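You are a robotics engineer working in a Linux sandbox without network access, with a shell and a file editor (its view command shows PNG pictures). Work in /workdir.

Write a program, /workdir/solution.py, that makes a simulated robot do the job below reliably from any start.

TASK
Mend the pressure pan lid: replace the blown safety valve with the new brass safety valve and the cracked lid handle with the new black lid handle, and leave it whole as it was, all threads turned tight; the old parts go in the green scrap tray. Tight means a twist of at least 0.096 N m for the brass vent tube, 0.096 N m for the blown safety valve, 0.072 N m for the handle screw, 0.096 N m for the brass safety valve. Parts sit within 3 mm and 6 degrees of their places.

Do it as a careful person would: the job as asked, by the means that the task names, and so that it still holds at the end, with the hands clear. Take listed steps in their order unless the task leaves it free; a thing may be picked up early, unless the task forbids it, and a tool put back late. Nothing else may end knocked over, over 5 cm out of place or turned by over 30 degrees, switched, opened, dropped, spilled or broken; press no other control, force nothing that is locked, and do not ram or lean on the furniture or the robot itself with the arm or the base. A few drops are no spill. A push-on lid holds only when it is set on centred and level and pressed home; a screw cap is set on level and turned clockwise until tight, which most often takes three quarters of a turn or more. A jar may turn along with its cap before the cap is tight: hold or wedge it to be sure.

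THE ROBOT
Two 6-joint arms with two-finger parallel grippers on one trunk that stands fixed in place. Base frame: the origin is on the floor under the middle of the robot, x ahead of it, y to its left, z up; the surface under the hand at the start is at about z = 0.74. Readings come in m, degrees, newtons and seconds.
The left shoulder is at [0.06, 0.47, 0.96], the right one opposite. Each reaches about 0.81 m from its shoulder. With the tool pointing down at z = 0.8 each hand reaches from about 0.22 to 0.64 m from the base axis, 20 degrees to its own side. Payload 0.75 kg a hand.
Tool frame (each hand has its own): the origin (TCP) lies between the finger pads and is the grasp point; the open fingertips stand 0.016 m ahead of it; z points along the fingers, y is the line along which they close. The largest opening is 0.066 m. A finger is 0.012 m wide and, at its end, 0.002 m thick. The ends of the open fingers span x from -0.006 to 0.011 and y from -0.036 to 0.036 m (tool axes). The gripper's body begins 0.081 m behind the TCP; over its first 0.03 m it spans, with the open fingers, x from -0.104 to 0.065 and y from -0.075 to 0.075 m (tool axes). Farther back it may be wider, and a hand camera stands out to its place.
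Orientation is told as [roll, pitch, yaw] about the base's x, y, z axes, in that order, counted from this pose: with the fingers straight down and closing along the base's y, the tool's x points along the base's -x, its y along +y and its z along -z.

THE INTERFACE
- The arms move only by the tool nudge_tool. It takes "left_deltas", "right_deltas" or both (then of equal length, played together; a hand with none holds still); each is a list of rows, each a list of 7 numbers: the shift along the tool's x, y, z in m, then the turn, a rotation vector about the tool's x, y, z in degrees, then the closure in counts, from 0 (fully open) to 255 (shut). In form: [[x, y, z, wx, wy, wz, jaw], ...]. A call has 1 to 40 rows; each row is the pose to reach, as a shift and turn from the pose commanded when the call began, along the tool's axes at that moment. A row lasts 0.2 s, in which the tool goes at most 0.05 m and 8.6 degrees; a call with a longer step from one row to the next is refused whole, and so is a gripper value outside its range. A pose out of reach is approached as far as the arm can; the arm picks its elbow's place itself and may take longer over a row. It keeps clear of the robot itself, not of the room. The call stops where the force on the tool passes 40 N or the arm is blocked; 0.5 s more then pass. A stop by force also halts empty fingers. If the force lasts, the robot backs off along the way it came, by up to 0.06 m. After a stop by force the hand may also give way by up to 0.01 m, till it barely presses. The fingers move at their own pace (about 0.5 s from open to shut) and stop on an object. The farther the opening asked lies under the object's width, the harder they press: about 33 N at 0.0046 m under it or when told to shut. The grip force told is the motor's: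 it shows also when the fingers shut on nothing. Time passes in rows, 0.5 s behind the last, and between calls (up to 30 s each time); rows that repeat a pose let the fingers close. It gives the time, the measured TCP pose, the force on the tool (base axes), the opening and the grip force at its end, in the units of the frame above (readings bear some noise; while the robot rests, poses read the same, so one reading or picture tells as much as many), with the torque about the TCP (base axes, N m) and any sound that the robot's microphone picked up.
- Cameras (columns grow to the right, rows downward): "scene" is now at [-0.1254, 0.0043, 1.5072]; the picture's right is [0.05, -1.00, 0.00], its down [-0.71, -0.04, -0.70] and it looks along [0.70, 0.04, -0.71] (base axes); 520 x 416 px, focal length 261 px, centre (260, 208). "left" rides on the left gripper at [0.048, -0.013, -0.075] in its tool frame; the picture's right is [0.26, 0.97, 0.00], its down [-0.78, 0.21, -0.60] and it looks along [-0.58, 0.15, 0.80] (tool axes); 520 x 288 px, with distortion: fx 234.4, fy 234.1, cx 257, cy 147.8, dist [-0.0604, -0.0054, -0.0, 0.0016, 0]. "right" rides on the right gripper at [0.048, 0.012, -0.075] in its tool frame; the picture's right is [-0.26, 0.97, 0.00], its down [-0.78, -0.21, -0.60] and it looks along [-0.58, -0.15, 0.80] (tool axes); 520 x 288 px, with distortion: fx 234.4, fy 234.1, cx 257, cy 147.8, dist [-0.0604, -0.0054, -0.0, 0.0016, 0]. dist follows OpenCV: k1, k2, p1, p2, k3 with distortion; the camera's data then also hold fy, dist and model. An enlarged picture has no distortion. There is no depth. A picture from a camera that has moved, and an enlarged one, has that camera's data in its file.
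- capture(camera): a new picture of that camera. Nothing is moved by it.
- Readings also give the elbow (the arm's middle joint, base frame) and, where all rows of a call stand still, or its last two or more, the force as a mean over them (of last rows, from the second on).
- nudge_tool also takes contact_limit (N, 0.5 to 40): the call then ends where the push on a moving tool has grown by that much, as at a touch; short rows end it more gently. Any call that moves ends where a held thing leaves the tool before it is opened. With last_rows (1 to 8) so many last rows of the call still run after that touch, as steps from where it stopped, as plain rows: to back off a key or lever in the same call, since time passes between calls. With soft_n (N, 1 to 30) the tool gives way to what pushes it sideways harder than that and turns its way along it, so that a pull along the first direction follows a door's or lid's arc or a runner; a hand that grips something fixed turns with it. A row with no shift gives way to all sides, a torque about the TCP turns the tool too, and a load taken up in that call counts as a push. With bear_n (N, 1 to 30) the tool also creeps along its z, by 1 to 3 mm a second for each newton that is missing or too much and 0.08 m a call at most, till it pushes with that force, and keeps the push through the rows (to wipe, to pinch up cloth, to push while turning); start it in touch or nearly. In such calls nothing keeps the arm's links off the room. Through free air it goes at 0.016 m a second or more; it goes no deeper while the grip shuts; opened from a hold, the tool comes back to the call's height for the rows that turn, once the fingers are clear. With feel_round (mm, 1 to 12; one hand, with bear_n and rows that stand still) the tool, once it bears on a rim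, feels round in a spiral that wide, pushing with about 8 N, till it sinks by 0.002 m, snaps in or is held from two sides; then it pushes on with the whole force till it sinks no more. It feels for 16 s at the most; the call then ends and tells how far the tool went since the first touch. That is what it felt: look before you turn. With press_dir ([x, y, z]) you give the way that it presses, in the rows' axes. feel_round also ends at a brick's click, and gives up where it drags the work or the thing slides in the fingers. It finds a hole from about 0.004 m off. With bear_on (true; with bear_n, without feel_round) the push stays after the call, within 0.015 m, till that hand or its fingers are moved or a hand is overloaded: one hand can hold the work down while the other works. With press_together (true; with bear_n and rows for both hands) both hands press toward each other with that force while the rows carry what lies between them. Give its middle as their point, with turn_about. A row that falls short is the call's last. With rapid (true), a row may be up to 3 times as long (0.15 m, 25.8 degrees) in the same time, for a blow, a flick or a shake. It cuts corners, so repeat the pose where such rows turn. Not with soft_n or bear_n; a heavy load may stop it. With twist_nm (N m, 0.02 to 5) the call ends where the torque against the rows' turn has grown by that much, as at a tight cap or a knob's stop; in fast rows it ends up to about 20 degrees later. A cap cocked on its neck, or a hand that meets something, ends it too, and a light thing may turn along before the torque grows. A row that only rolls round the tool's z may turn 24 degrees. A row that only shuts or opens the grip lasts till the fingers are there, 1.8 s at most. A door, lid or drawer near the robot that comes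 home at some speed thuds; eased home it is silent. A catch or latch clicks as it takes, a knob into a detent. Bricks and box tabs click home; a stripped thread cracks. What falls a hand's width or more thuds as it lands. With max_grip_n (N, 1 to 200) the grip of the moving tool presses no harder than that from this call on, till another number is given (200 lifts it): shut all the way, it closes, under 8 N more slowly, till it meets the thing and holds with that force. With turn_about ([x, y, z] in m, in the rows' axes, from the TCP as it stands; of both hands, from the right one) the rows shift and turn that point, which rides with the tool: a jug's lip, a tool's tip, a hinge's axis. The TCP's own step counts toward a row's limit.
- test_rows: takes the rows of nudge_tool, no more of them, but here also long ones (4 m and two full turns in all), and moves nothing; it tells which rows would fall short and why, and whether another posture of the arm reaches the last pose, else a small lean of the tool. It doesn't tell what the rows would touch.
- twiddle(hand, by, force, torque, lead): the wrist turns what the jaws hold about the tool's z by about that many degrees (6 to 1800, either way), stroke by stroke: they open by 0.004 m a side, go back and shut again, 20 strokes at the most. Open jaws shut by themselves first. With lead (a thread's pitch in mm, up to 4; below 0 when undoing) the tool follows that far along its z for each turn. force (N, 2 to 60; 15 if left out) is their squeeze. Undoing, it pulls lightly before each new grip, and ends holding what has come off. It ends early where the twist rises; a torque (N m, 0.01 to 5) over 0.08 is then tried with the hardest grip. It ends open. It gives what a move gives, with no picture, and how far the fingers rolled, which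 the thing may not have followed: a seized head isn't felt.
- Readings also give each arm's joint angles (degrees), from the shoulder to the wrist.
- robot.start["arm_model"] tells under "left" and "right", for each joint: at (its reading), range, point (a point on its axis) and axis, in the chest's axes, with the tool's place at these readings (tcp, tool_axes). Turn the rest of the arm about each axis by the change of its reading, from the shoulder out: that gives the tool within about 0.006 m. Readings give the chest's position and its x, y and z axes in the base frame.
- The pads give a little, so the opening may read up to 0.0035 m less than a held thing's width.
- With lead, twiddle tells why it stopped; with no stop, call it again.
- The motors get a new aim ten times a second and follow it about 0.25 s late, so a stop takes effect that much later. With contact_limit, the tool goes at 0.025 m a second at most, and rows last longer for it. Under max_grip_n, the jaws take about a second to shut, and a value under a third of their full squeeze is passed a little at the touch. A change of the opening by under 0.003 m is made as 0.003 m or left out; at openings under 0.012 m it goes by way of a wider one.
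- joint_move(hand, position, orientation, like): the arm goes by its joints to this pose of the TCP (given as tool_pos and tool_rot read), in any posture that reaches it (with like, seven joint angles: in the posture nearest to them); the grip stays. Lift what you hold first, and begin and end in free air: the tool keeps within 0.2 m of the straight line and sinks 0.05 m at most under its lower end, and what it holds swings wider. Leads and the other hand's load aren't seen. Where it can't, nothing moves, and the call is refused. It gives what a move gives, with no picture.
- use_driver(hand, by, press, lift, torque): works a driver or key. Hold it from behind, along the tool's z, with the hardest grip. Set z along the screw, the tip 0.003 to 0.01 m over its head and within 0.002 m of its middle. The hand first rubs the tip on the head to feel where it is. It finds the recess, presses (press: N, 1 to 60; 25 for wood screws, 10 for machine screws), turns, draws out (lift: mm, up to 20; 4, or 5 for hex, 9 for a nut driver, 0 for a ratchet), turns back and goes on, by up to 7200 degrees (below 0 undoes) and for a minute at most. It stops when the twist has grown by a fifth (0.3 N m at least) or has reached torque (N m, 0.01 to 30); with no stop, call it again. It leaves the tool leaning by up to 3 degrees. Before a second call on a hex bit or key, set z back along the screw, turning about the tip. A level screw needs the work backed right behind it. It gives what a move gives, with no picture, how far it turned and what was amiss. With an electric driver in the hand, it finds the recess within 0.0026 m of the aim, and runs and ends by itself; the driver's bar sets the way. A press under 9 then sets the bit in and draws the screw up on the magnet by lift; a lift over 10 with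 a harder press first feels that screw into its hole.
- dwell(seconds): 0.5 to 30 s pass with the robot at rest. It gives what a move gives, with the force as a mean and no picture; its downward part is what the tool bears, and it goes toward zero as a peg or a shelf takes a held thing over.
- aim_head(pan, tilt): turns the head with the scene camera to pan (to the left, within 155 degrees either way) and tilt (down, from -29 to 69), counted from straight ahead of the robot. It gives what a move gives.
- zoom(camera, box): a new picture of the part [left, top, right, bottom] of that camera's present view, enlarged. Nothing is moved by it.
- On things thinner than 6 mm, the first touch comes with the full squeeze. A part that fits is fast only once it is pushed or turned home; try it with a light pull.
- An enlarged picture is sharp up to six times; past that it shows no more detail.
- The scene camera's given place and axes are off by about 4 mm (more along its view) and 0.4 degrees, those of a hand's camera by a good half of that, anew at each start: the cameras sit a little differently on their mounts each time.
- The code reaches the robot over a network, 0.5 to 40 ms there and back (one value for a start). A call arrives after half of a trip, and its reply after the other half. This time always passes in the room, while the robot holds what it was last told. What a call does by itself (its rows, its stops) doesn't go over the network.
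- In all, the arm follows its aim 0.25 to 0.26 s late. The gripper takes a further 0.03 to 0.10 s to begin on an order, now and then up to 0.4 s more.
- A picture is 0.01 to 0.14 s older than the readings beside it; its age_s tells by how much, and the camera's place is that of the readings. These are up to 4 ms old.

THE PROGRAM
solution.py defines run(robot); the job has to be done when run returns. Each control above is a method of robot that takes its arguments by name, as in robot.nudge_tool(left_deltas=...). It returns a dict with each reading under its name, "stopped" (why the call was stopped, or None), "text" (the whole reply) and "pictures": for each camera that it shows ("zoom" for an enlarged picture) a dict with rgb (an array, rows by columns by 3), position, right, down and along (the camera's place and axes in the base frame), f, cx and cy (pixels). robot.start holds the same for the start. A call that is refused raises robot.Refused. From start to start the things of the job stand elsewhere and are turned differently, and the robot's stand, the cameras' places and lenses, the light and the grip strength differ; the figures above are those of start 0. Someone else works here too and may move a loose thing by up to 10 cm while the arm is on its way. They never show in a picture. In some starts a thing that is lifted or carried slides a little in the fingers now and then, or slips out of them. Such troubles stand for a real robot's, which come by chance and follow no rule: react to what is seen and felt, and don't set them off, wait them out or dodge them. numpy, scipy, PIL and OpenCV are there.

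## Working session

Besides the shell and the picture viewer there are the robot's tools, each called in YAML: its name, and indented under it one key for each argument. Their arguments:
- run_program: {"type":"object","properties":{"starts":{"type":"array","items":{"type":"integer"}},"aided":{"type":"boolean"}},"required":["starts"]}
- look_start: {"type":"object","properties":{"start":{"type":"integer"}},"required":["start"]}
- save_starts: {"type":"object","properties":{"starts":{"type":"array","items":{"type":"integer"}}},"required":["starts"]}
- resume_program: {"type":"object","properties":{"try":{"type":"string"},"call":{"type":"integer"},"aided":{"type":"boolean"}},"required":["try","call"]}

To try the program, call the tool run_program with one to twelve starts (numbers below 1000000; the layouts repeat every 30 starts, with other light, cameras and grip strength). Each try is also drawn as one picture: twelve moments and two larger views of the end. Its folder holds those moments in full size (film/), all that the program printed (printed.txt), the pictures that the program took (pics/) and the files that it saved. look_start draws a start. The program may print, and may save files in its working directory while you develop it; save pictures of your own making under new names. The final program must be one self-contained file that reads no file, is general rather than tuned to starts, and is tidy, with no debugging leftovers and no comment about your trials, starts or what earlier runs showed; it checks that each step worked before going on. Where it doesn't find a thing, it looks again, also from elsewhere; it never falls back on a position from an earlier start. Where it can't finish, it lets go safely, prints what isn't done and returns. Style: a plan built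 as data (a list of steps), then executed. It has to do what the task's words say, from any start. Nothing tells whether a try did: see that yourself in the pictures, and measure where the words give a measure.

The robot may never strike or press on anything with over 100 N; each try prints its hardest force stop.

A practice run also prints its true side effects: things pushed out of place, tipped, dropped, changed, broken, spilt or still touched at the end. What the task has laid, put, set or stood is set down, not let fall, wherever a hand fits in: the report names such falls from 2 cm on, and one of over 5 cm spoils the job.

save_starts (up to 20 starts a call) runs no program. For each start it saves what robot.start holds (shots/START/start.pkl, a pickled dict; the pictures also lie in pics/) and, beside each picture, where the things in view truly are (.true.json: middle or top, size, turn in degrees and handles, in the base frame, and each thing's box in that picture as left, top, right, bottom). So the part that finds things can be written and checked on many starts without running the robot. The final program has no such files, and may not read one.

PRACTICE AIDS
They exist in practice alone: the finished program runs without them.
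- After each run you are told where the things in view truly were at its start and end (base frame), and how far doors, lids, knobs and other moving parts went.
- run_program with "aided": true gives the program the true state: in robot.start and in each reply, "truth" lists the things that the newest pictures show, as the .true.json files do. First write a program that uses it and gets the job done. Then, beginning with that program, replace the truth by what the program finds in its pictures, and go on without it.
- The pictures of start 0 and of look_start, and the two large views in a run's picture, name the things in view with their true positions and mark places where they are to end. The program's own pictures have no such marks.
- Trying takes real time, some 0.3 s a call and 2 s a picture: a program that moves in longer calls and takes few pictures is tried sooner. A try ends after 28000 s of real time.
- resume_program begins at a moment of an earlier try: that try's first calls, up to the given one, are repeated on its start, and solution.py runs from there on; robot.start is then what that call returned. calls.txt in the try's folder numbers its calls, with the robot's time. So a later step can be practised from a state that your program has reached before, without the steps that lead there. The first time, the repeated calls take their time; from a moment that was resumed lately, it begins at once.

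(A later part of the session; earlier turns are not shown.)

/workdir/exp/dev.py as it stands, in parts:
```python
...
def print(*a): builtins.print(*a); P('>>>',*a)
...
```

run_program:
  starts: [108,201,23,20,22,25,26,28]

```text
start 108: the program ran to its end; ended at 127 s after 84 calls; force stops 0; side effects: none; picture: runs/045_start108/film.png
truly, at the start (base frame, m): pressure pan lid middle [0.398, 0.109, 0.76], turned -106.0 degrees; black lid handle middle [0.449, 0.469, 0.773], turned 5.0 degrees; steel hand guard middle [0.374, 0.024, 0.801], turned -106.0 degrees; small whistle weight middle [0.401, 0.12, 0.802], turned -106.0 degrees; brass safety valve middle [0.403, 0.527, 0.749], turned -3.0 degrees; handle screw middle [0.378, 0.037, 0.785], turned -106.0 degrees; handle screw middle [0.371, 0.014, 0.785], turned -106.0 degrees; cracked lid handle middle [0.361, -0.018, 0.769], turned -106.0 degrees; scrap tray top [0.424, -0.234, 0.744], turned -93.0 degrees; cross screwdriver middle [0.46, 0.343, 0.759], turned 5.0 degrees; green scrap tray middle [0.424, -0.234, 0.755], turned -93.0 degrees; repair tray middle [0.454, 0.405, 0.76], turned -85.0 degrees
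truly, at the end (base frame, m): pressure pan lid middle [0.398, 0.109, 0.76], turned -106.0 degrees; black lid handle middle [0.432, 0.404, 0.76], turned -9.0 degrees; steel hand guard middle [0.374, 0.024, 0.801], turned -106.0 degrees; small whistle weight middle [0.401, 0.12, 0.802], turned -106.0 degrees; brass safety valve middle [0.403, 0.527, 0.749], turned -3.0 degrees; cracked lid handle middle [0.361, -0.018, 0.769], turned -106.0 degrees; scrap tray top [0.424, -0.234, 0.744], turned -93.0 degrees; repair tray middle [0.454, 0.405, 0.76], turned -85.0 degrees; cross screwdriver middle [0.46, 0.343, 0.759], turned 5.0 degrees
gone False 191 57 0.69 0.89
gone True 170 49 0.18 0.0
Setback in 'find the things': the new handle is not where it was
gone False 208 100 0.71 0.99
t 126.7
The lid is mended.

start 201: the program ran to its end; ended at 72 s after 51 calls; force stops 0; side effects: none; picture: runs/045_start201/film.png
truly, at the start (base frame, m): pressure pan lid middle [0.447, 0.169, 0.76], turned -78.0 degrees; black lid handle middle [0.491, 0.524, 0.773], turned -1.0 degrees; steel hand guard middle [0.466, 0.083, 0.801], turned -78.0 degrees; small whistle weight middle [0.445, 0.181, 0.802], turned -78.0 degrees; brass safety valve middle [0.502, 0.316, 0.749], turned -122.0 degrees; handle screw middle [0.463, 0.097, 0.785], turned -78.0 degrees; blown safety valve middle [0.455, 0.136, 0.779], turned -78.0 degrees; cracked lid handle middle [0.476, 0.04, 0.769], turned -78.0 degrees; scrap tray top [0.491, -0.195, 0.744], turned -98.0 degrees; cross screwdriver middle [0.489, 0.397, 0.759], turned -1.0 degrees; repair tray middle [0.49, 0.459, 0.76], turned -91.0 degrees; green scrap tray middle [0.491, -0.195, 0.755], turned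 -98.0 degrees
truly, at the end (base frame, m): pressure pan lid middle [0.447, 0.169, 0.76], turned -78.0 degrees; black lid handle middle [0.491, 0.524, 0.773], turned -1.0 degrees; steel hand guard middle [0.466, 0.083, 0.801], turned -78.0 degrees; small whistle weight middle [0.445, 0.181, 0.802], turned -78.0 degrees; brass safety valve middle [0.502, 0.316, 0.749], turned -122.0 degrees; cracked lid handle middle [0.476, 0.04, 0.769], turned -78.0 degrees; scrap tray top [0.491, -0.195, 0.744], turned -98.0 degrees; repair tray middle [0.49, 0.459, 0.76], turned -91.0 degrees; cross screwdriver middle [0.489, 0.397, 0.759], turned -1.0 degrees
gone False 202 75 0.86 0.88
gone False 191 87 0.94 0.76
t 70.9
The lid is mended.

start 23: the program ran to its end; ended at 129 s after 82 calls; force stops 0; side effects: none; picture: runs/045_start23/film.png
truly, at the start (base frame, m): pressure pan lid middle [0.526, 0.167, 0.76], turned -117.0 degrees; black lid handle middle [0.545, 0.515, 0.773], turned 0.0 degrees; steel hand guard middle [0.485, 0.088, 0.801], turned -117.0 degrees; small whistle weight middle [0.531, 0.178, 0.802], turned -117.0 degrees; brass safety valve middle [0.574, 0.578, 0.749], turned 67.0 degrees; handle screw middle [0.492, 0.101, 0.785], turned -117.0 degrees; handle screw middle [0.481, 0.079, 0.785], turned -117.0 degrees; blown safety valve middle [0.51, 0.137, 0.779], turned -117.0 degrees; cracked lid handle middle [0.466, 0.049, 0.769], turned -117.0 degrees; scrap tray top [0.577, -0.201, 0.744], turned -100.0 degrees; cross screwdriver middle [0.545, 0.388, 0.759], turned 0.0 degrees; repair tray middle [0.545, 0.45, 0.76], turned -90.0 degrees; green scrap tray middle [0.577, -0.201, 0.755], turned -100.0 degrees
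truly, at the end (base frame, m): pressure pan lid middle [0.526, 0.167, 0.76], turned -117.0 degrees; black lid handle middle [0.541, 0.448, 0.76], turned -7.0 degrees; steel hand guard middle [0.485, 0.088, 0.801], turned -117.0 degrees; small whistle weight middle [0.531, 0.178, 0.802], turned -117.0 degrees; brass safety valve middle [0.574, 0.578, 0.749], turned 67.0 degrees; cracked lid handle middle [0.466, 0.049, 0.769], turned -117.0 degrees; scrap tray top [0.577, -0.201, 0.744], turned -100.0 degrees; repair tray middle [0.545, 0.45, 0.76], turned -90.0 degrees; cross screwdriver middle [0.545, 0.388, 0.759], turned 0.0 degrees
gone False 215 100 0.88 0.93
gone True 189 89 0.19 0.01
Setback in 'find the things': the new handle is not where it was
gone False 208 84 0.79 1.0
t 128.2
The lid is mended.

start 20: the program ran to its end; ended at 75 s after 54 calls; force stops 0; side effects: none; picture: runs/045_start20/film.png
truly, at the start (base frame, m): pressure pan lid middle [0.468, 0.205, 0.76], turned -72.0 degrees; black lid handle middle [0.495, 0.565, 0.773], turned 0.0 degrees; steel hand guard middle [0.495, 0.12, 0.801], turned -72.0 degrees; small whistle weight middle [0.465, 0.216, 0.802], turned -72.0 degrees; brass safety valve middle [0.482, 0.633, 0.749], turned 15.0 degrees; handle screw middle [0.491, 0.134, 0.785], turned -72.0 degrees; handle screw middle [0.498, 0.111, 0.785], turned -72.0 degrees; blown safety valve middle [0.478, 0.172, 0.779], turned -72.0 degrees; cracked lid handle middle [0.508, 0.078, 0.769], turned -72.0 degrees; scrap tray top [0.488, -0.148, 0.744], turned -91.0 degrees; green scrap tray middle [0.488, -0.148, 0.755], turned -91.0 degrees; cross screwdriver middle [0.495, 0.438, 0.759], turned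 0.0 degrees; repair tray middle [0.495, 0.5, 0.76], turned -90.0 degrees
truly, at the end (base frame, m): pressure pan lid middle [0.468, 0.205, 0.76], turned -72.0 degrees; black lid handle middle [0.495, 0.565, 0.773], turned 0.0 degrees; steel hand guard middle [0.495, 0.12, 0.801], turned -72.0 degrees; small whistle weight middle [0.465, 0.216, 0.802], turned -72.0 degrees; brass safety valve middle [0.482, 0.633, 0.749], turned 15.0 degrees; cracked lid handle middle [0.508, 0.078, 0.769], turned -72.0 degrees; scrap tray top [0.488, -0.148, 0.744], turned -91.0 degrees; repair tray middle [0.495, 0.5, 0.76], turned -90.0 degrees; cross screwdriver middle [0.495, 0.438, 0.759], turned 0.0 degrees
gone False 209 79 0.83 0.92
gone False 191 92 0.89 0.92
t 74.3
The lid is mended.

start 22: the program ran to its end; ended at 117 s after 60 calls; force stops 0; side effects: none; picture: runs/045_start22/film.png
truly, at the start (base frame, m): pressure pan lid middle [0.417, 0.199, 0.76], turned -62.0 degrees; black lid handle middle [0.494, 0.581, 0.773], turned 1.0 degrees; steel hand guard middle [0.459, 0.121, 0.801], turned -62.0 degrees; small whistle weight middle [0.411, 0.209, 0.802], turned -62.0 degrees; handle screw middle [0.452, 0.133, 0.785], turned -62.0 degrees; blown safety valve middle [0.433, 0.168, 0.779], turned -62.0 degrees; cracked lid handle middle [0.479, 0.082, 0.769], turned -62.0 degrees; scrap tray top [0.483, -0.151, 0.744], turned -103.0 degrees; green scrap tray middle [0.483, -0.151, 0.755], turned -103.0 degrees; cross screwdriver middle [0.495, 0.454, 0.759], turned 0.0 degrees; repair tray middle [0.494, 0.516, 0.76], turned -90.0 degrees
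truly, at the end (base frame, m): pressure pan lid middle [0.417, 0.199, 0.76], turned -62.0 degrees; black lid handle middle [0.494, 0.581, 0.773], turned 1.0 degrees; steel hand guard middle [0.459, 0.121, 0.801], turned -62.0 degrees; small whistle weight middle [0.411, 0.209, 0.802], turned -62.0 degrees; brass safety valve middle [0.444, 0.615, 0.759], turned 158.0 degrees; cracked lid handle middle [0.479, 0.082, 0.769], turned -62.0 degrees; scrap tray top [0.483, -0.151, 0.744], turned -103.0 degrees; repair tray middle [0.494, 0.516, 0.76], turned -90.0 degrees; cross screwdriver middle [0.495, 0.454, 0.759], turned 0.0 degrees
gone False 203 85 0.84 0.89
gone False 183 92 0.9 0.8
t 115.8
The lid is mended.

start 25: the program ran to its end; ended at 74 s after 55 calls; force stops 0; side effects: none; picture: runs/045_start25/film.png
truly, at the start (base frame, m): pressure pan lid middle [0.437, 0.231, 0.76], turned -70.0 degrees; black lid handle middle [0.484, 0.586, 0.773], turned -1.0 degrees; steel hand guard middle [0.468, 0.148, 0.801], turned -70.0 degrees; brass vent tube middle [0.433, 0.242, 0.787], turned -70.0 degrees; small whistle weight middle [0.433, 0.242, 0.802], turned -70.0 degrees; brass safety valve middle [0.361, 0.5, 0.753], turned 10.0 degrees; blown safety valve middle [0.449, 0.199, 0.779], turned -70.0 degrees; cracked lid handle middle [0.483, 0.107, 0.769], turned -70.0 degrees; scrap tray top [0.531, -0.131, 0.744], turned -85.0 degrees; green scrap tray middle [0.531, -0.131, 0.755], turned -85.0 degrees; cross screwdriver middle [0.481, 0.459, 0.759], turned -1.0 degrees; repair tray middle [0.483, 0.521, 0.76], turned -91.0 degrees
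truly, at the end (base frame, m): pressure pan lid middle [0.437, 0.231, 0.76], turned -70.0 degrees; black lid handle middle [0.484, 0.586, 0.773], turned -1.0 degrees; steel hand guard middle [0.468, 0.148, 0.801], turned -70.0 degrees; small whistle weight middle [0.433, 0.242, 0.802], turned -70.0 degrees; cracked lid handle middle [0.483, 0.107, 0.769], turned -70.0 degrees; scrap tray top [0.531, -0.131, 0.744], turned -85.0 degrees; repair tray middle [0.483, 0.521, 0.76], turned -91.0 degrees; cross screwdriver middle [0.481, 0.459, 0.759], turned -1.0 degrees
gone False 222 100 0.87 0.91
gone False 194 94 0.9 0.82
t 73.5
The lid is mended.

start 26: the program ran to its end; ended at 74 s after 54 calls; force stops 0; side effects: none; picture: runs/045_start26/film.png
truly, at the start (base frame, m): pressure pan lid middle [0.429, 0.108, 0.76], turned -79.0 degrees; black lid handle middle [0.478, 0.475, 0.773], turned 3.0 degrees; steel hand guard middle [0.446, 0.021, 0.801], turned -79.0 degrees; small whistle weight middle [0.427, 0.12, 0.802], turned -79.0 degrees; brass safety valve middle [0.491, 0.559, 0.749], turned -82.0 degrees; handle screw middle [0.443, 0.035, 0.785], turned -79.0 degrees; handle screw middle [0.448, 0.012, 0.785], turned -79.0 degrees; cracked lid handle middle [0.454, -0.022, 0.769], turned -79.0 degrees; scrap tray top [0.471, -0.248, 0.744], turned -91.0 degrees; cross screwdriver middle [0.486, 0.349, 0.759], turned 3.0 degrees; repair tray middle [0.482, 0.41, 0.76], turned -87.0 degrees; green scrap tray middle [0.471, -0.248, 0.755], turned -91.0 degrees
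truly, at the end (base frame, m): pressure pan lid middle [0.429, 0.108, 0.76], turned -79.0 degrees; black lid handle middle [0.478, 0.475, 0.773], turned 3.0 degrees; steel hand guard middle [0.446, 0.021, 0.801], turned -79.0 degrees; small whistle weight middle [0.427, 0.12, 0.802], turned -79.0 degrees; brass safety valve middle [0.491, 0.559, 0.749], turned -82.0 degrees; cracked lid handle middle [0.454, -0.022, 0.769], turned -79.0 degrees; scrap tray top [0.471, -0.248, 0.744], turned -91.0 degrees; repair tray middle [0.482, 0.41, 0.76], turned -87.0 degrees; cross screwdriver middle [0.486, 0.349, 0.759], turned 3.0 degrees
gone False 198 75 0.68 0.95
gone False 174 58 0.87 0.84
t 73.2
The lid is mended.

start 28: the program ran to its end; ended at 75 s after 57 calls; force stops 0; side effects: none; picture: runs/045_start28/film.png
truly, at the start (base frame, m): pressure pan lid middle [0.43, 0.063, 0.76], turned -85.0 degrees; black lid handle middle [0.492, 0.446, 0.773], turned 2.0 degrees; steel hand guard middle [0.438, -0.025, 0.801], turned -85.0 degrees; small whistle weight middle [0.429, 0.074, 0.802], turned -85.0 degrees; brass safety valve middle [0.292, 0.145, 0.749], turned -111.0 degrees; cracked lid handle middle [0.442, -0.069, 0.769], turned -85.0 degrees; scrap tray top [0.422, -0.301, 0.744], turned -81.0 degrees; green scrap tray middle [0.422, -0.301, 0.755], turned -81.0 degrees; cross screwdriver middle [0.497, 0.319, 0.759], turned 2.0 degrees; repair tray middle [0.495, 0.381, 0.76], turned -88.0 degrees
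truly, at the end (base frame, m): pressure pan lid middle [0.43, 0.063, 0.76], turned -85.0 degrees; black lid handle middle [0.492, 0.446, 0.773], turned 2.0 degrees; steel hand guard middle [0.438, -0.025, 0.801], turned -85.0 degrees; small whistle weight middle [0.429, 0.074, 0.802], turned -85.0 degrees; cracked lid handle middle [0.442, -0.069, 0.769], turned -85.0 degrees; scrap tray top [0.422, -0.301, 0.744], turned -81.0 degrees; repair tray middle [0.495, 0.381, 0.76], turned -88.0 degrees; cross screwdriver middle [0.497, 0.319, 0.759], turned 2.0 degrees; green scrap tray middle [0.422, -0.301, 0.755], turned -81.0 degrees
gone False 195 59 0.71 0.93
gone False 176 51 0.86 0.88
t 74.8
The lid is mended.
```

```bash
cd /workdir; cat src/*.py > solution.py
```

```text
(no output)
```

```bash
cd /workdir; cat src/*.py | cmp - solution.py && echo clean; python3 tools/lint.py; cp solution.py old/solution_046.py; tar czf old/src_046.tgz src; ls runs | grep -E "start1(2[0-9]|3[01])$" ; head -20 solution.py; tail -32 solution.py
```

```text
clean
undefined set()
2631 lines; longest 120
"""Mends a pressure pan lid: a new safety valve and a new handle go on, the old ones into the scrap tray.

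The things are found, and followed at every move, by fitting the edges of their models to the pictures.
The fingers turn the screws and valves. PLAN, at the end, lists the steps."""

from collections import Counter, namedtuple
from contextlib import suppress
from copy import copy
from itertools import chain, islice, product
from operator import attrgetter

import cv2
import numpy as np
from scipy.linalg import block_diag
from scipy.spatial import ConvexHull
from scipy.spatial.transform import Rotation

MM = 0.001
TABLE = 0.74
X, Y, UP = np.eye(3)
    """Work through the steps, each with several tries, while there is time. Gives those that are left."""
    left, setbacks, shaken = list(plan), Counter(), False
    while left and not job.link.late:
        step = left[0]
        try:
            if shaken:
                job.recover()
            step.skill(job, *([job.things[step.part]] if step.part else []), *step.details)
            left, shaken = left[1:], False
        except Exception as trouble:
            print(f"Setback in '{step.text}': {trouble}")
            setbacks[step.text] += 1
            shaken = True
            if setbacks[step.text] == TRIES:
                break
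    return left


def leave(job):
    """Let go of everything and take the hands away."""
    with suppress(Exception):
        job.empty_hands()
    for arm in job.arms:
        with suppress(Exception):
            job.park(arm)


def run(robot):
    job = Job(robot)
    left = execute(job, PLAN)
    leave(job)
    print("Not done: " + "; ".join(step.text for step in left) if left else "The lid is mended.")
```

run_program:
  starts: [120,121,122,123,124,125,126,127,128,129,130,131]

```text
start 120: the program ran to its end; ended at 2318 s after 1423 calls; force stops 0; side effects: none; picture: runs/046_start120/film.png
truly, at the start (base frame, m): pressure pan lid middle [0.438, 0.129, 0.76], turned -87.0 degrees; black lid handle middle [0.442, 0.469, 0.773], turned -2.0 degrees; steel hand guard middle [0.442, 0.041, 0.801], turned -87.0 degrees; small whistle weight middle [0.437, 0.14, 0.802], turned -87.0 degrees; handle screw middle [0.441, 0.055, 0.785], turned -87.0 degrees; cracked lid handle middle [0.444, -0.003, 0.769], turned -87.0 degrees; scrap tray top [0.463, -0.25, 0.744], turned -79.0 degrees; green scrap tray middle [0.463, -0.25, 0.755], turned -79.0 degrees; cross screwdriver middle [0.437, 0.343, 0.759], turned -2.0 degrees; repair tray middle [0.44, 0.405, 0.76], turned -92.0 degrees
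truly, at the end (base frame, m): pressure pan lid middle [0.436, 0.127, 0.76], turned -89.0 degrees; black lid handle middle [0.441, -0.005, 0.769], turned -86.0 degrees; steel hand guard middle [0.438, 0.039, 0.801], turned -87.0 degrees; small whistle weight middle [0.436, 0.138, 0.802], turned -89.0 degrees; handle screw middle [0.438, 0.052, 0.785], turned -57.0 degrees; handle screw middle [0.438, 0.028, 0.785], turned -133.0 degrees; blown safety valve middle [0.457, -0.29, 0.753], turned -48.0 degrees; cracked lid handle middle [0.474, -0.228, 0.752], turned 11.0 degrees; scrap tray top [0.463, -0.25, 0.744], turned -79.0 degrees; repair tray middle [0.438, 0.404, 0.76], turned -92.0 degrees; cross screwdriver middle [0.435, 0.342, 0.759], turned -2.0 degrees
The lid is mended.

start 121: the program ran to its end; ended at 2829 s after 1880 calls; force stops 0; side effects: none; picture: runs/046_start121/film.png
truly, at the start (base frame, m): pressure pan lid middle [0.484, 0.082, 0.76], turned -119.0 degrees; black lid handle middle [0.471, 0.443, 0.773], turned 7.0 degrees; steel hand guard middle [0.441, 0.005, 0.801], turned -119.0 degrees; small whistle weight middle [0.489, 0.092, 0.802], turned -119.0 degrees; cracked lid handle middle [0.419, -0.034, 0.769], turned -119.0 degrees; scrap tray top [0.469, -0.243, 0.744], turned -87.0 degrees; green scrap tray middle [0.469, -0.243, 0.755], turned -87.0 degrees; cross screwdriver middle [0.486, 0.317, 0.759], turned 7.0 degrees
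truly, at the end (base frame, m): pressure pan lid middle [0.483, 0.079, 0.76], turned -121.0 degrees; black lid handle middle [0.414, -0.035, 0.769], turned -121.0 degrees; steel hand guard middle [0.437, 0.003, 0.801], turned -121.0 degrees; brass vent tube middle [0.489, 0.089, 0.787], turned -121.0 degrees; small whistle weight middle [0.489, 0.089, 0.802], turned -121.0 degrees; handle screw middle [0.444, 0.016, 0.785], turned -90.0 degrees; handle screw middle [0.432, -0.005, 0.785], turned -142.0 degrees; blown safety valve middle [0.451, -0.265, 0.753], turned -57.0 degrees; cracked lid handle middle [0.462, -0.22, 0.752], turned -177.0 degrees; scrap tray top [0.469, -0.243, 0.744], turned -87.0 degrees; repair tray middle [0.477, 0.378, 0.76], turned -83.0 degrees; cross screwdriver middle [0.484, 0.317, 0.759], turned 5.0 degrees
The lid is mended.

start 122: the program ran to its end; ended at 2803 s after 1859 calls; force stops 0; side effects: none; picture: runs/046_start122/film.png
truly, at the start (base frame, m): pressure pan lid middle [0.449, 0.103, 0.76], turned -117.0 degrees; black lid handle middle [0.456, 0.473, 0.773], turned -3.0 degrees; steel hand guard middle [0.408, 0.025, 0.801], turned -117.0 degrees; small whistle weight middle [0.454, 0.114, 0.802], turned -117.0 degrees; brass safety valve middle [0.266, 0.32, 0.749], turned 134.0 degrees; handle screw middle [0.415, 0.037, 0.785], turned -117.0 degrees; handle screw middle [0.404, 0.016, 0.785], turned -117.0 degrees; cracked lid handle middle [0.388, -0.014, 0.769], turned -117.0 degrees; scrap tray top [0.442, -0.237, 0.744], turned -82.0 degrees; green scrap tray middle [0.442, -0.237, 0.755], turned -82.0 degrees; cross screwdriver middle [0.45, 0.346, 0.759], turned -3.0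 degrees; repair tray middle [0.453, 0.408, 0.76], turned -93.0 degrees
truly, at the end (base frame, m): pressure pan lid middle [0.446, 0.1, 0.76], turned -119.0 degrees; black lid handle middle [0.382, -0.015, 0.769], turned -118.0 degrees; steel hand guard middle [0.403, 0.023, 0.801], turned -119.0 degrees; brass vent tube middle [0.452, 0.11, 0.787], turned -119.0 degrees; small whistle weight middle [0.452, 0.11, 0.802], turned -119.0 degrees; handle screw middle [0.41, 0.035, 0.785], turned -106.0 degrees; handle screw middle [0.398, 0.015, 0.785], turned -19.0 degrees; blown safety valve middle [0.41, -0.263, 0.753], turned -51.0 degrees; cracked lid handle middle [0.43, -0.217, 0.752], turned -173.0 degrees; scrap tray top [0.443, -0.237, 0.744], turned -82.0 degrees; repair tray middle [0.451, 0.408, 0.76], turned -93.0 degrees; cross screwdriver middle [0.448, 0.346, 0.759], turned -3.0 degrees
The lid is mended.

start 123: the program ran to its end; ended at 2619 s after 1719 calls; force stops 0; side effects: none; picture: runs/046_start123/film.png
truly, at the start (base frame, m): pressure pan lid middle [0.43, 0.115, 0.76], turned -57.0 degrees; black lid handle middle [0.455, 0.471, 0.773], turned -4.0 degrees; steel hand guard middle [0.478, 0.04, 0.801], turned -57.0 degrees; small whistle weight middle [0.424, 0.125, 0.802], turned -57.0 degrees; brass safety valve middle [0.409, 0.578, 0.749], turned 77.0 degrees; blown safety valve middle [0.449, 0.086, 0.779], turned -57.0 degrees; cracked lid handle middle [0.501, 0.003, 0.769], turned -57.0 degrees; scrap tray top [0.433, -0.207, 0.744], turned -91.0 degrees; green scrap tray middle [0.433, -0.207, 0.755], turned -91.0 degrees; cross screwdriver middle [0.446, 0.344, 0.759], turned -4.0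 degrees; repair tray middle [0.45, 0.406, 0.76], turned -94.0 degrees; pan lid leaflet middle [0.749, 0.076, 0.873], turned -86.0 degrees
truly, at the end (base frame, m): pressure pan lid middle [0.429, 0.114, 0.76], turned -59.0 degrees; black lid handle middle [0.496, 0.002, 0.769], turned -58.0 degrees; steel hand guard middle [0.474, 0.04, 0.801], turned -59.0 degrees; small whistle weight middle [0.423, 0.124, 0.802], turned -59.0 degrees; handle screw middle [0.467, 0.05, 0.785], turned -86.0 degrees; handle screw middle [0.479, 0.03, 0.785], turned -3.0 degrees; blown safety valve middle [0.328, -0.229, 0.753], turned -16.0 degrees; cracked lid handle middle [0.45, -0.187, 0.752], turned -2.0 degrees; scrap tray top [0.433, -0.207, 0.744], turned -91.0 degrees; repair tray middle [0.449, 0.406, 0.76], turned -94.0 degrees; cross screwdriver middle [0.444, 0.344, 0.759], turned -4.0 degrees
The lid is mended.

start 124: the program ran to its end; ended at 2867 s after 1769 calls; force stops 0; side effects: none; picture: runs/046_start124/film.png
truly, at the start (base frame, m): pressure pan lid middle [0.443, 0.066, 0.76], turned -122.0 degrees; black lid handle middle [0.512, 0.435, 0.773], turned 2.0 degrees; steel hand guard middle [0.396, -0.009, 0.801], turned -122.0 degrees; small whistle weight middle [0.449, 0.076, 0.802], turned -122.0 degrees; brass safety valve middle [0.37, 0.379, 0.753], turned -92.0 degrees; handle screw middle [0.403, 0.003, 0.785], turned -122.0 degrees; handle screw middle [0.391, -0.017, 0.785], turned -122.0 degrees; cracked lid handle middle [0.373, -0.046, 0.769], turned -122.0 degrees; scrap tray top [0.53, -0.251, 0.744], turned -89.0 degrees; green scrap tray middle [0.53, -0.251, 0.755], turned -89.0 degrees
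truly, at the end (base frame, m): pressure pan lid middle [0.435, 0.065, 0.76], turned -123.0 degrees; black lid handle middle [0.363, -0.046, 0.769], turned -124.0 degrees; steel hand guard middle [0.386, -0.01, 0.801], turned -123.0 degrees; brass vent tube middle [0.441, 0.075, 0.787], turned -123.0 degrees; small whistle weight middle [0.441, 0.075, 0.802], turned -123.0 degrees; handle screw middle [0.394, 0.003, 0.785], turned -61.0 degrees; handle screw middle [0.381, -0.018, 0.785], turned 40.0 degrees; blown safety valve middle [0.484, -0.208, 0.752], turned 180.0 degrees; cracked lid handle middle [0.526, -0.258, 0.752], turned -179.0 degrees; scrap tray top [0.532, -0.249, 0.744], turned -90.0 degrees; repair tray middle [0.512, 0.37, 0.76], turned -88.0 degrees
Setback in 'put the blown valve in the scrap tray': the blown valve is not where it was
Setback in 'stand the inner screw in its hole': the inner screw does not go into its place
The lid is mended.

start 125: the program ran to its end; ended at 2374 s after 1475 calls; force stops 1, the hardest at 40 N; side effects: none; picture: runs/046_start125/film.png
truly, at the start (base frame, m): pressure pan lid middle [0.421, 0.212, 0.76], turned -87.0 degrees; black lid handle middle [0.46, 0.572, 0.773], turned -2.0 degrees; steel hand guard middle [0.425, 0.124, 0.801], turned -87.0 degrees; brass vent tube middle [0.42, 0.224, 0.787], turned -87.0 degrees; small whistle weight middle [0.42, 0.224, 0.802], turned -87.0 degrees; brass safety valve middle [0.311, 0.43, 0.753], turned -100.0 degrees; handle screw middle [0.424, 0.138, 0.785], turned -87.0 degrees; handle screw middle [0.425, 0.114, 0.785], turned -87.0 degrees; blown safety valve middle [0.422, 0.178, 0.779], turned -87.0 degrees;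 cracked lid handle middle [0.427, 0.08, 0.769], turned -87.0 degrees; scrap tray top [0.437, -0.151, 0.744], turned -87.0 degrees; green scrap tray middle [0.437, -0.151, 0.755], turned -87.0 degrees; cross screwdriver middle [0.456, 0.445, 0.759], turned -2.0 degrees; repair tray middle [0.458, 0.507, 0.76], turned -92.0 degrees
truly, at the end (base frame, m): pressure pan lid middle [0.415, 0.21, 0.76], turned -87.0 degrees; black lid handle middle [0.425, 0.078, 0.769], turned -84.0 degrees; steel hand guard middle [0.421, 0.121, 0.801], turned -86.0 degrees; small whistle weight middle [0.415, 0.221, 0.802], turned -87.0 degrees; handle screw middle [0.42, 0.135, 0.785], turned -67.0 degrees; handle screw middle [0.421, 0.111, 0.785], turned -179.0 degrees; blown safety valve middle [0.406, -0.191, 0.753], turned -58.0 degrees; cracked lid handle middle [0.431, -0.142, 0.752], turned -180.0 degrees; scrap tray top [0.437, -0.151, 0.744], turned -87.0 degrees; repair tray middle [0.456, 0.507, 0.76], turned -92.0 degrees; cross screwdriver middle [0.454, 0.445, 0.759], turned -2.0 degrees
The lid is mended.

start 126: the program ran to its end; ended at 2623 s after 1670 calls; force stops 0; side effects: none; picture: runs/046_start126/film.png
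truly, at the start (base frame, m): pressure pan lid middle [0.467, 0.08, 0.76], turned -109.0 degrees; black lid handle middle [0.429, 0.436, 0.773], turned 6.0 degrees; steel hand guard middle [0.438, -0.003, 0.801], turned -109.0 degrees; small whistle weight middle [0.471, 0.091, 0.802], turned -109.0 degrees; brass safety valve middle [0.304, 0.38, 0.753], turned 146.0 degrees; handle screw middle [0.443, 0.01, 0.785], turned -109.0 degrees; cracked lid handle middle [0.424, -0.045, 0.769], turned -109.0 degrees; scrap tray top [0.426, -0.296, 0.744], turned -94.0 degrees; green scrap tray middle [0.426, -0.296, 0.755], turned -94.0 degrees; cross screwdriver middle [0.443, 0.309, 0.759], turned 6.0 degrees
truly, at the end (base frame, m): pressure pan lid middle [0.462, 0.08, 0.76], turned -109.0 degrees; black lid handle middle [0.418, -0.043, 0.769], turned -110.0 degrees; steel hand guard middle [0.433, -0.003, 0.801], turned -107.0 degrees; brass vent tube middle [0.466, 0.091, 0.787], turned -109.0 degrees; small whistle weight middle [0.466, 0.091, 0.802], turned -109.0 degrees; handle screw middle [0.438, 0.01, 0.785], turned -78.0 degrees; handle screw middle [0.43, -0.013, 0.785], turned -167.0 degrees; blown safety valve middle [0.388, -0.332, 0.753], turned -93.0 degrees; cracked lid handle middle [0.424, -0.273, 0.752], turned 175.0 degrees; scrap tray top [0.426, -0.296, 0.744], turned -94.0 degrees; repair tray middle [0.435, 0.372, 0.76], turned -84.0 degrees; cross screwdriver middle [0.442, 0.311, 0.759], turned 6.0 degrees; green scrap tray middle [0.426, -0.296, 0.755], turned -94.0 degrees
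The lid is mended.

start 127: the program ran to its end; ended at 2863 s after 1835 calls; force stops 0; side effects: none; picture: runs/046_start127/film.png
truly, at the start (base frame, m): pressure pan lid middle [0.421, 0.051, 0.76], turned -119.0 degrees; black lid handle middle [0.399, 0.408, 0.773], turned 0.0 degrees; steel hand guard middle [0.378, -0.026, 0.801], turned -119.0 degrees; small whistle weight middle [0.426, 0.061, 0.802], turned -119.0 degrees; brass safety valve middle [0.404, 0.475, 0.749], turned -7.0 degrees; handle screw middle [0.385, -0.014, 0.785], turned -119.0 degrees; handle screw middle [0.373, -0.035, 0.785], turned -119.0 degrees; cracked lid handle middle [0.357, -0.065, 0.769], turned -119.0 degrees; scrap tray top [0.425, -0.293, 0.744], turned -90.0 degrees; green scrap tray middle [0.425, -0.293, 0.755], turned -90.0 degrees; cross screwdriver middle [0.399, 0.281, 0.759], turned 0.0 degrees; repair tray middle [0.399, 0.343, 0.76], turned -90.0 degrees
truly, at the end (base frame, m): pressure pan lid middle [0.411, 0.051, 0.76], turned -120.0 degrees; black lid handle middle [0.346, -0.064, 0.769], turned -119.0 degrees; steel hand guard middle [0.368, -0.026, 0.801], turned -119.0 degrees; brass vent tube middle [0.417, 0.06, 0.787], turned -120.0 degrees; small whistle weight middle [0.417, 0.06, 0.802], turned -120.0 degrees; handle screw middle [0.374, -0.014, 0.785], turned -127.0 degrees; handle screw middle [0.362, -0.035, 0.785], turned 180.0 degrees; blown safety valve middle [0.36, -0.329, 0.753], turned -60.0 degrees; cracked lid handle middle [0.423, -0.269, 0.752], turned 180.0 degrees; scrap tray top [0.425, -0.293, 0.744], turned -90.0 degrees; repair tray middle [0.397, 0.343, 0.76], turned -90.0 degrees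; cross screwdriver middle [0.397, 0.281, 0.759], turned 0.0 degrees
Setback in 'stand the new valve in its hole': the new valve is not where it was
Setback in 'stand the inner screw in its hole': the inner screw does not go into its place
The lid is mended.

start 128: the program ran to its end; ended at 3081 s after 2039 calls; force stops 0; side effects: none; picture: runs/046_start128/film.png
truly, at the start (base frame, m): pressure pan lid middle [0.406, 0.211, 0.76], turned -65.0 degrees; black lid handle middle [0.442, 0.571, 0.773], turned 6.0 degrees; steel hand guard middle [0.443, 0.131, 0.801], turned -65.0 degrees; small whistle weight middle [0.401, 0.222, 0.802], turned -65.0 degrees; brass safety valve middle [0.464, 0.425, 0.758], turned -126.0 degrees; handle screw middle [0.438, 0.144, 0.785], turned -65.0 degrees; handle screw middle [0.448, 0.122, 0.785], turned -65.0 degrees; blown safety valve middle [0.421, 0.18, 0.779], turned -65.0 degrees; cracked lid handle middle [0.462, 0.091, 0.769], turned -65.0 degrees; scrap tray top [0.472, -0.132, 0.744], turned -90.0 degrees; green scrap tray middle [0.472, -0.132, 0.755], turned -90.0 degrees; cross screwdriver middle [0.454, 0.444, 0.759], turned 5.0 degrees; repair tray middle [0.449, 0.506, 0.76], turned -85.0 degrees
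truly, at the end (base frame, m): pressure pan lid middle [0.404, 0.211, 0.76], turned -65.0 degrees; black lid handle middle [0.461, 0.093, 0.769], turned -63.0 degrees; steel hand guard middle [0.442, 0.131, 0.801], turned -62.0 degrees; small whistle weight middle [0.399, 0.222, 0.802], turned -65.0 degrees; handle screw middle [0.436, 0.144, 0.785], turned -120.0 degrees; handle screw middle [0.446, 0.122, 0.785], turned 16.0 degrees; blown safety valve middle [0.378, -0.094, 0.753], turned 0.0 degrees; cracked lid handle middle [0.483, -0.151, 0.752], turned 1.0 degrees; scrap tray top [0.472, -0.132, 0.744], turned -90.0 degrees; repair tray middle [0.449, 0.505, 0.76], turned -85.0 degrees; cross screwdriver middle [0.456, 0.442, 0.759], turned 5.0 degrees
Setback in 'stand the new valve in its hole': the new valve is not where it was
Setback in 'stand the inner screw in its hole': the inner screw does not go into its place
The lid is mended.

start 129: the program ran to its end; ended at 2490 s after 1573 calls; force stops 0; side effects: none; picture: runs/046_start129/film.png
truly, at the start (base frame, m): pressure pan lid middle [0.471, 0.181, 0.76], turned -70.0 degrees; black lid handle middle [0.499, 0.513, 0.773], turned -1.0 degrees; steel hand guard middle [0.502, 0.098, 0.801], turned -70.0 degrees; brass vent tube middle [0.467, 0.192, 0.787], turned -70.0 degrees; small whistle weight middle [0.467, 0.192, 0.802], turned -70.0 degrees; brass safety valve middle [0.447, 0.574, 0.749], turned 134.0 degrees; blown safety valve middle [0.483, 0.149, 0.779], turned -70.0 degrees; cracked lid handle middle [0.517, 0.057, 0.769], turned -70.0 degrees; scrap tray top [0.487, -0.151, 0.744], turned -90.0 degrees; green scrap tray middle [0.487, -0.151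, 0.755], turned -90.0 degrees; cross screwdriver middle [0.498, 0.386, 0.759], turned -1.0 degrees; repair tray middle [0.499, 0.448, 0.76], turned -91.0 degrees
truly, at the end (base frame, m): pressure pan lid middle [0.47, 0.181, 0.76], turned -71.0 degrees; black lid handle middle [0.513, 0.056, 0.769], turned -70.0 degrees; steel hand guard middle [0.499, 0.097, 0.801], turned -72.0 degrees; small whistle weight middle [0.466, 0.192, 0.802], turned -71.0 degrees; handle screw middle [0.494, 0.11, 0.785], turned -120.0 degrees; handle screw middle [0.501, 0.088, 0.785], turned 61.0 degrees; blown safety valve middle [0.388, -0.115, 0.753], turned -60.0 degrees; cracked lid handle middle [0.482, -0.174, 0.752], turned 179.0 degrees; scrap tray top [0.487, -0.151, 0.744], turned -90.0 degrees; repair tray middle [0.493, 0.448, 0.76], turned -91.0 degrees; cross screwdriver middle [0.493, 0.386, 0.759], turned -1.0 degrees
The lid is mended.

start 130: the program ran to its end; ended at 2485 s after 1625 calls; force stops 0; side effects: none; picture: runs/046_start130/film.png
truly, at the start (base frame, m): pressure pan lid middle [0.497, 0.13, 0.76], turned -92.0 degrees; black lid handle middle [0.423, 0.472, 0.773], turned 6.0 degrees; steel hand guard middle [0.494, 0.041, 0.801], turned -92.0 degrees; small whistle weight middle [0.498, 0.141, 0.802], turned -92.0 degrees; brass safety valve middle [0.272, 0.395, 0.762], turned -60.0 degrees; handle screw middle [0.495, 0.055, 0.785], turned -92.0 degrees; handle screw middle [0.494, 0.031, 0.785], turned -92.0 degrees; blown safety valve middle [0.496, 0.095, 0.779], turned -92.0 degrees; cracked lid handle middle [0.493, -0.003, 0.769], turned -92.0 degrees; scrap tray top [0.466, -0.228, 0.744],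 turned -91.0 degrees; cross screwdriver middle [0.436, 0.345, 0.759], turned 6.0 degrees; repair tray middle [0.429, 0.407, 0.76], turned -84.0 degrees; green scrap tray middle [0.466, -0.228, 0.755], turned -91.0 degrees
truly, at the end (base frame, m): pressure pan lid middle [0.495, 0.127, 0.76], turned -93.0 degrees; black lid handle middle [0.486, -0.004, 0.769], turned -95.0 degrees; steel hand guard middle [0.49, 0.039, 0.801], turned -90.0 degrees; brass vent tube middle [0.496, 0.139, 0.787], turned -93.0 degrees; small whistle weight middle [0.496, 0.139, 0.802], turned -93.0 degrees; handle screw middle [0.491, 0.053, 0.785], turned -133.0 degrees; handle screw middle [0.489, 0.029, 0.785], turned -177.0 degrees; blown safety valve middle [0.432, -0.25, 0.753], turned -2.0 degrees; cracked lid handle middle [0.462, -0.206, 0.752], turned 179.0 degrees; scrap tray top [0.466, -0.228, 0.744], turned -91.0 degrees; repair tray middle [0.428, 0.406, 0.76], turned -84.0 degrees; cross screwdriver middle [0.434, 0.344, 0.759], turned 6.0 degrees
The lid is mended.

start 131: the program ran to its end; ended at 4625 s after 1556 calls; force stops 0; side effects: new handle on the floor; picture: runs/046_start131/film.png
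truly, at the start (base frame, m): pressure pan lid middle [0.473, 0.155, 0.76], turned -97.0 degrees; black lid handle middle [0.539, 0.52, 0.773], turned 1.0 degrees; steel hand guard middle [0.463, 0.067, 0.801], turned -97.0 degrees; small whistle weight middle [0.475, 0.166, 0.802], turned -97.0 degrees; handle screw middle [0.465, 0.081, 0.785], turned -97.0 degrees; handle screw middle [0.462, 0.057, 0.785], turned -97.0 degrees; blown safety valve middle [0.469, 0.12, 0.779], turned -97.0 degrees; cracked lid handle middle [0.458, 0.023, 0.769], turned -97.0 degrees; scrap tray top [0.545, -0.19, 0.744], turned -90.0 degrees; cross screwdriver middle [0.542, 0.393, 0.759], turned 1.0 degrees; repair tray middle [0.54, 0.455, 0.76], turned -89.0 degrees; green scrap tray middle [0.545, -0.19, 0.755], turned -90.0 degrees
truly, at the end (base frame, m): pressure pan lid middle [0.461, 0.157, 0.76], turned -131.0 degrees; black lid handle middle [0.317, 0.192, 0.015], turned 175.0 degrees; steel hand guard middle [0.572, 0.444, 0.755], turned -88.0 degrees; small whistle weight middle [0.468, 0.166, 0.802], turned -131.0 degrees; brass safety valve middle [0.438, 0.131, 0.779], turned 79.0 degrees; blown safety valve middle [0.453, -0.155, 0.753], turned -61.0 degrees; cracked lid handle middle [0.546, -0.215, 0.752], turned 179.0 degrees; scrap tray top [0.545, -0.19, 0.744], turned -90.0 degrees; repair tray middle [0.541, 0.454, 0.76], turned -89.0 degrees; cross screwdriver middle [0.542, 0.392, 0.759], turned 1.0 degrees
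Setback in 'put the new handle on': the new handle is not where it was
Setback in 'put the new handle on': the new handle is nowhere to be seen
Setback in 'put the new handle on': the new handle is nowhere to be seen
Setback in 'put the new handle on': the new handle is nowhere to be seen
Not done: put the new handle on; put the guard on; stand the inner screw in its hole; stand the outer screw in its hole; start the outer screw on its thread; screw the inner screw in; tighten the inner screw; screw the outer screw in; tighten the outer screw; slide the lid back
```

```bash
cd /workdir; cmp solution.py old/solution_046.py && echo same; ls runs/046_start131 runs/046_start131/film; ls runs/046_start131/pics | wc -l; cat > /tmp/w/chk46.py <<'EOF'
import numpy as np
# start: lid (x,y,yaw), handle(x,y,yaw), guard ; end: lid, handle, guard, screws
D={120:((.438,.129,-87),(.444,-.003),(.442,.041),(.436,.127,-89),(.441,-.005,-86),(.438,.039,-87),(.438,.052),(.438,.028)),
121:((.484,.082,-119),(.419,-.034),(.441,.005),(.483,.079,-121),(.414,-.035,-121),(.437,.003,-121),(.444,.016),(.432,-.005)),
122:((.449,.103,-117),(.388,-.014),(.408,.025),(.446,.1,-119),(.382,-.015,-118),(.403,.023,-119),(.41,.035),(.398,.015)),
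123:((.43,.115,-57),(.501,.003),(.478,.04),(.429,.114,-59),(.496,.002,-58),(.474,.04,-59),(.467,.05),(.479,.03)),
124:((.443,.066,-122),(.373,-.046),(.396,-.009),(.435,.065,-123),(.363,-.046,-124),(.386,-.01,-123),(.394,.003),(.381,-.018)),
125:((.421,.212,-87),(.427,.08),(.425,.124),(.415,.21,-87),(.425,.078,-84),(.421,.121,-86),(.42,.135),(.421,.111)),
126:((.467,.08,-109),(.424,-.045),(.438,-.003),(.462,.08,-109),(.418,-.043,-110),(.433,-.003,-107),(.438,.01),(.43,-.013)),
127:((.421,.051,-119),(.357,-.065),(.378,-.026),(.411,.051,-120),(.346,-.064,-119),(.368,-.026,-119),(.374,-.014),(.362,-.035)),
128:((.406,.211,-65),(.462,.091),(.443,.131),(.404,.211,-65),(.461,.093,-63),(.442,.131,-62),(.436,.144),(.446,.122)),
129:((.471,.181,-70),(.517,.057),(.502,.098),(.47,.181,-71),(.513,.056,-70),(.499,.097,-72),(.494,.11),(.501,.088)),
130:((.497,.13,-92),(.493,-.003),(.494,.041),(.495,.127,-93),(.486,-.004,-95),(.49,.039,-90),(.491,.053),(.489,.029))}
def loc(l,p):
    a=np.radians(l[2]); d=np.array(p[:2])-l[:2]; return np.array([d@[np.cos(a),np.sin(a)],d@[-np.sin(a),np.cos(a)]])*1e3
H=np.mean([loc(v[0],v[1]) for v in D.values()],0); G=np.mean([loc(v[0],v[2]) for v in D.values()],0); print(H,G)
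for k,v in D.items():
    s1,s2=np.array(v[6]),np.array(v[7])
    print(k,'handle',(loc(v[3],v[4])-H).round(1),v[4][2]-v[3][2],'guard',(loc(v[3],v[5])-G).round(1),v[5][2]-v[3][2],'screws',loc(v[3],s1).round(1),loc(v[3],s2).round(1))
EOF
python3 /tmp/w/chk46.py
```

```text
same
runs/046_start131:
calls.txt
film
film.png
pics
printed.txt
solution.py

runs/046_start131/film:
00_0s.png
01_95s.png
02_188s.png
03_533s.png
04_827s.png
05_1283s.png
06_1689s.png
07_2505s.png
08_2711s.png
09_3365s.png
10_3842s.png
11_4625s.png
1140
[132.38745774  -0.30426644] [88.35782339 -0.31164023]
120 handle [-0.3  3. ] 3 guard [-0.3  0.8] 2 screws [75.   0.7] [99.   0.3]
121 handle [ 0.9 -0.1] 0 guard [0.5 0. ] 0 screws [74.1 -1. ] [98.3 -0.5]
122 handle [-0.8  0.1] 1 guard [-0.2  0. ] 0 screws [74.3  0. ] [97.6 -0.8]
123 handle [-1.9  0.1] 1 guard [-1.8  0.8] 0 screws [74.4 -0.4] [97.8 -0.4]
124 handle [-0.1  0.4] -1 guard [1.2 0.1] 0 screws [74.3 -0.6] [99.  -0.1]
125 handle [-0.   3.4] 3 guard [0.8 1.6] 1 screws [75.2  1.1] [99.2  0.8]
126 handle [-1.8 -1.3] -1 guard [-0.4 -0.1] 2 screws [74.   0.1] [98.4  0. ]
127 handle [-0.3  1.5] 1 guard [-0.2  1.6] 1 screws [74.8  0.5] [99.   0.6]
128 handle [-1.4  2.1] 2 guard [0.2 0.9] 3 screws [74.2  0.7] [98.4  0.5]
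129 handle [-0.2  0.3] 1 guard [0.5 0.4] -1 screws [74.9 -0.4] [98. -1.]
130 handle [-1.1 -1.8] -2 guard [-0.2 -0.1] 3 screws [74.1 -0.1] [98.2 -0.9]
```

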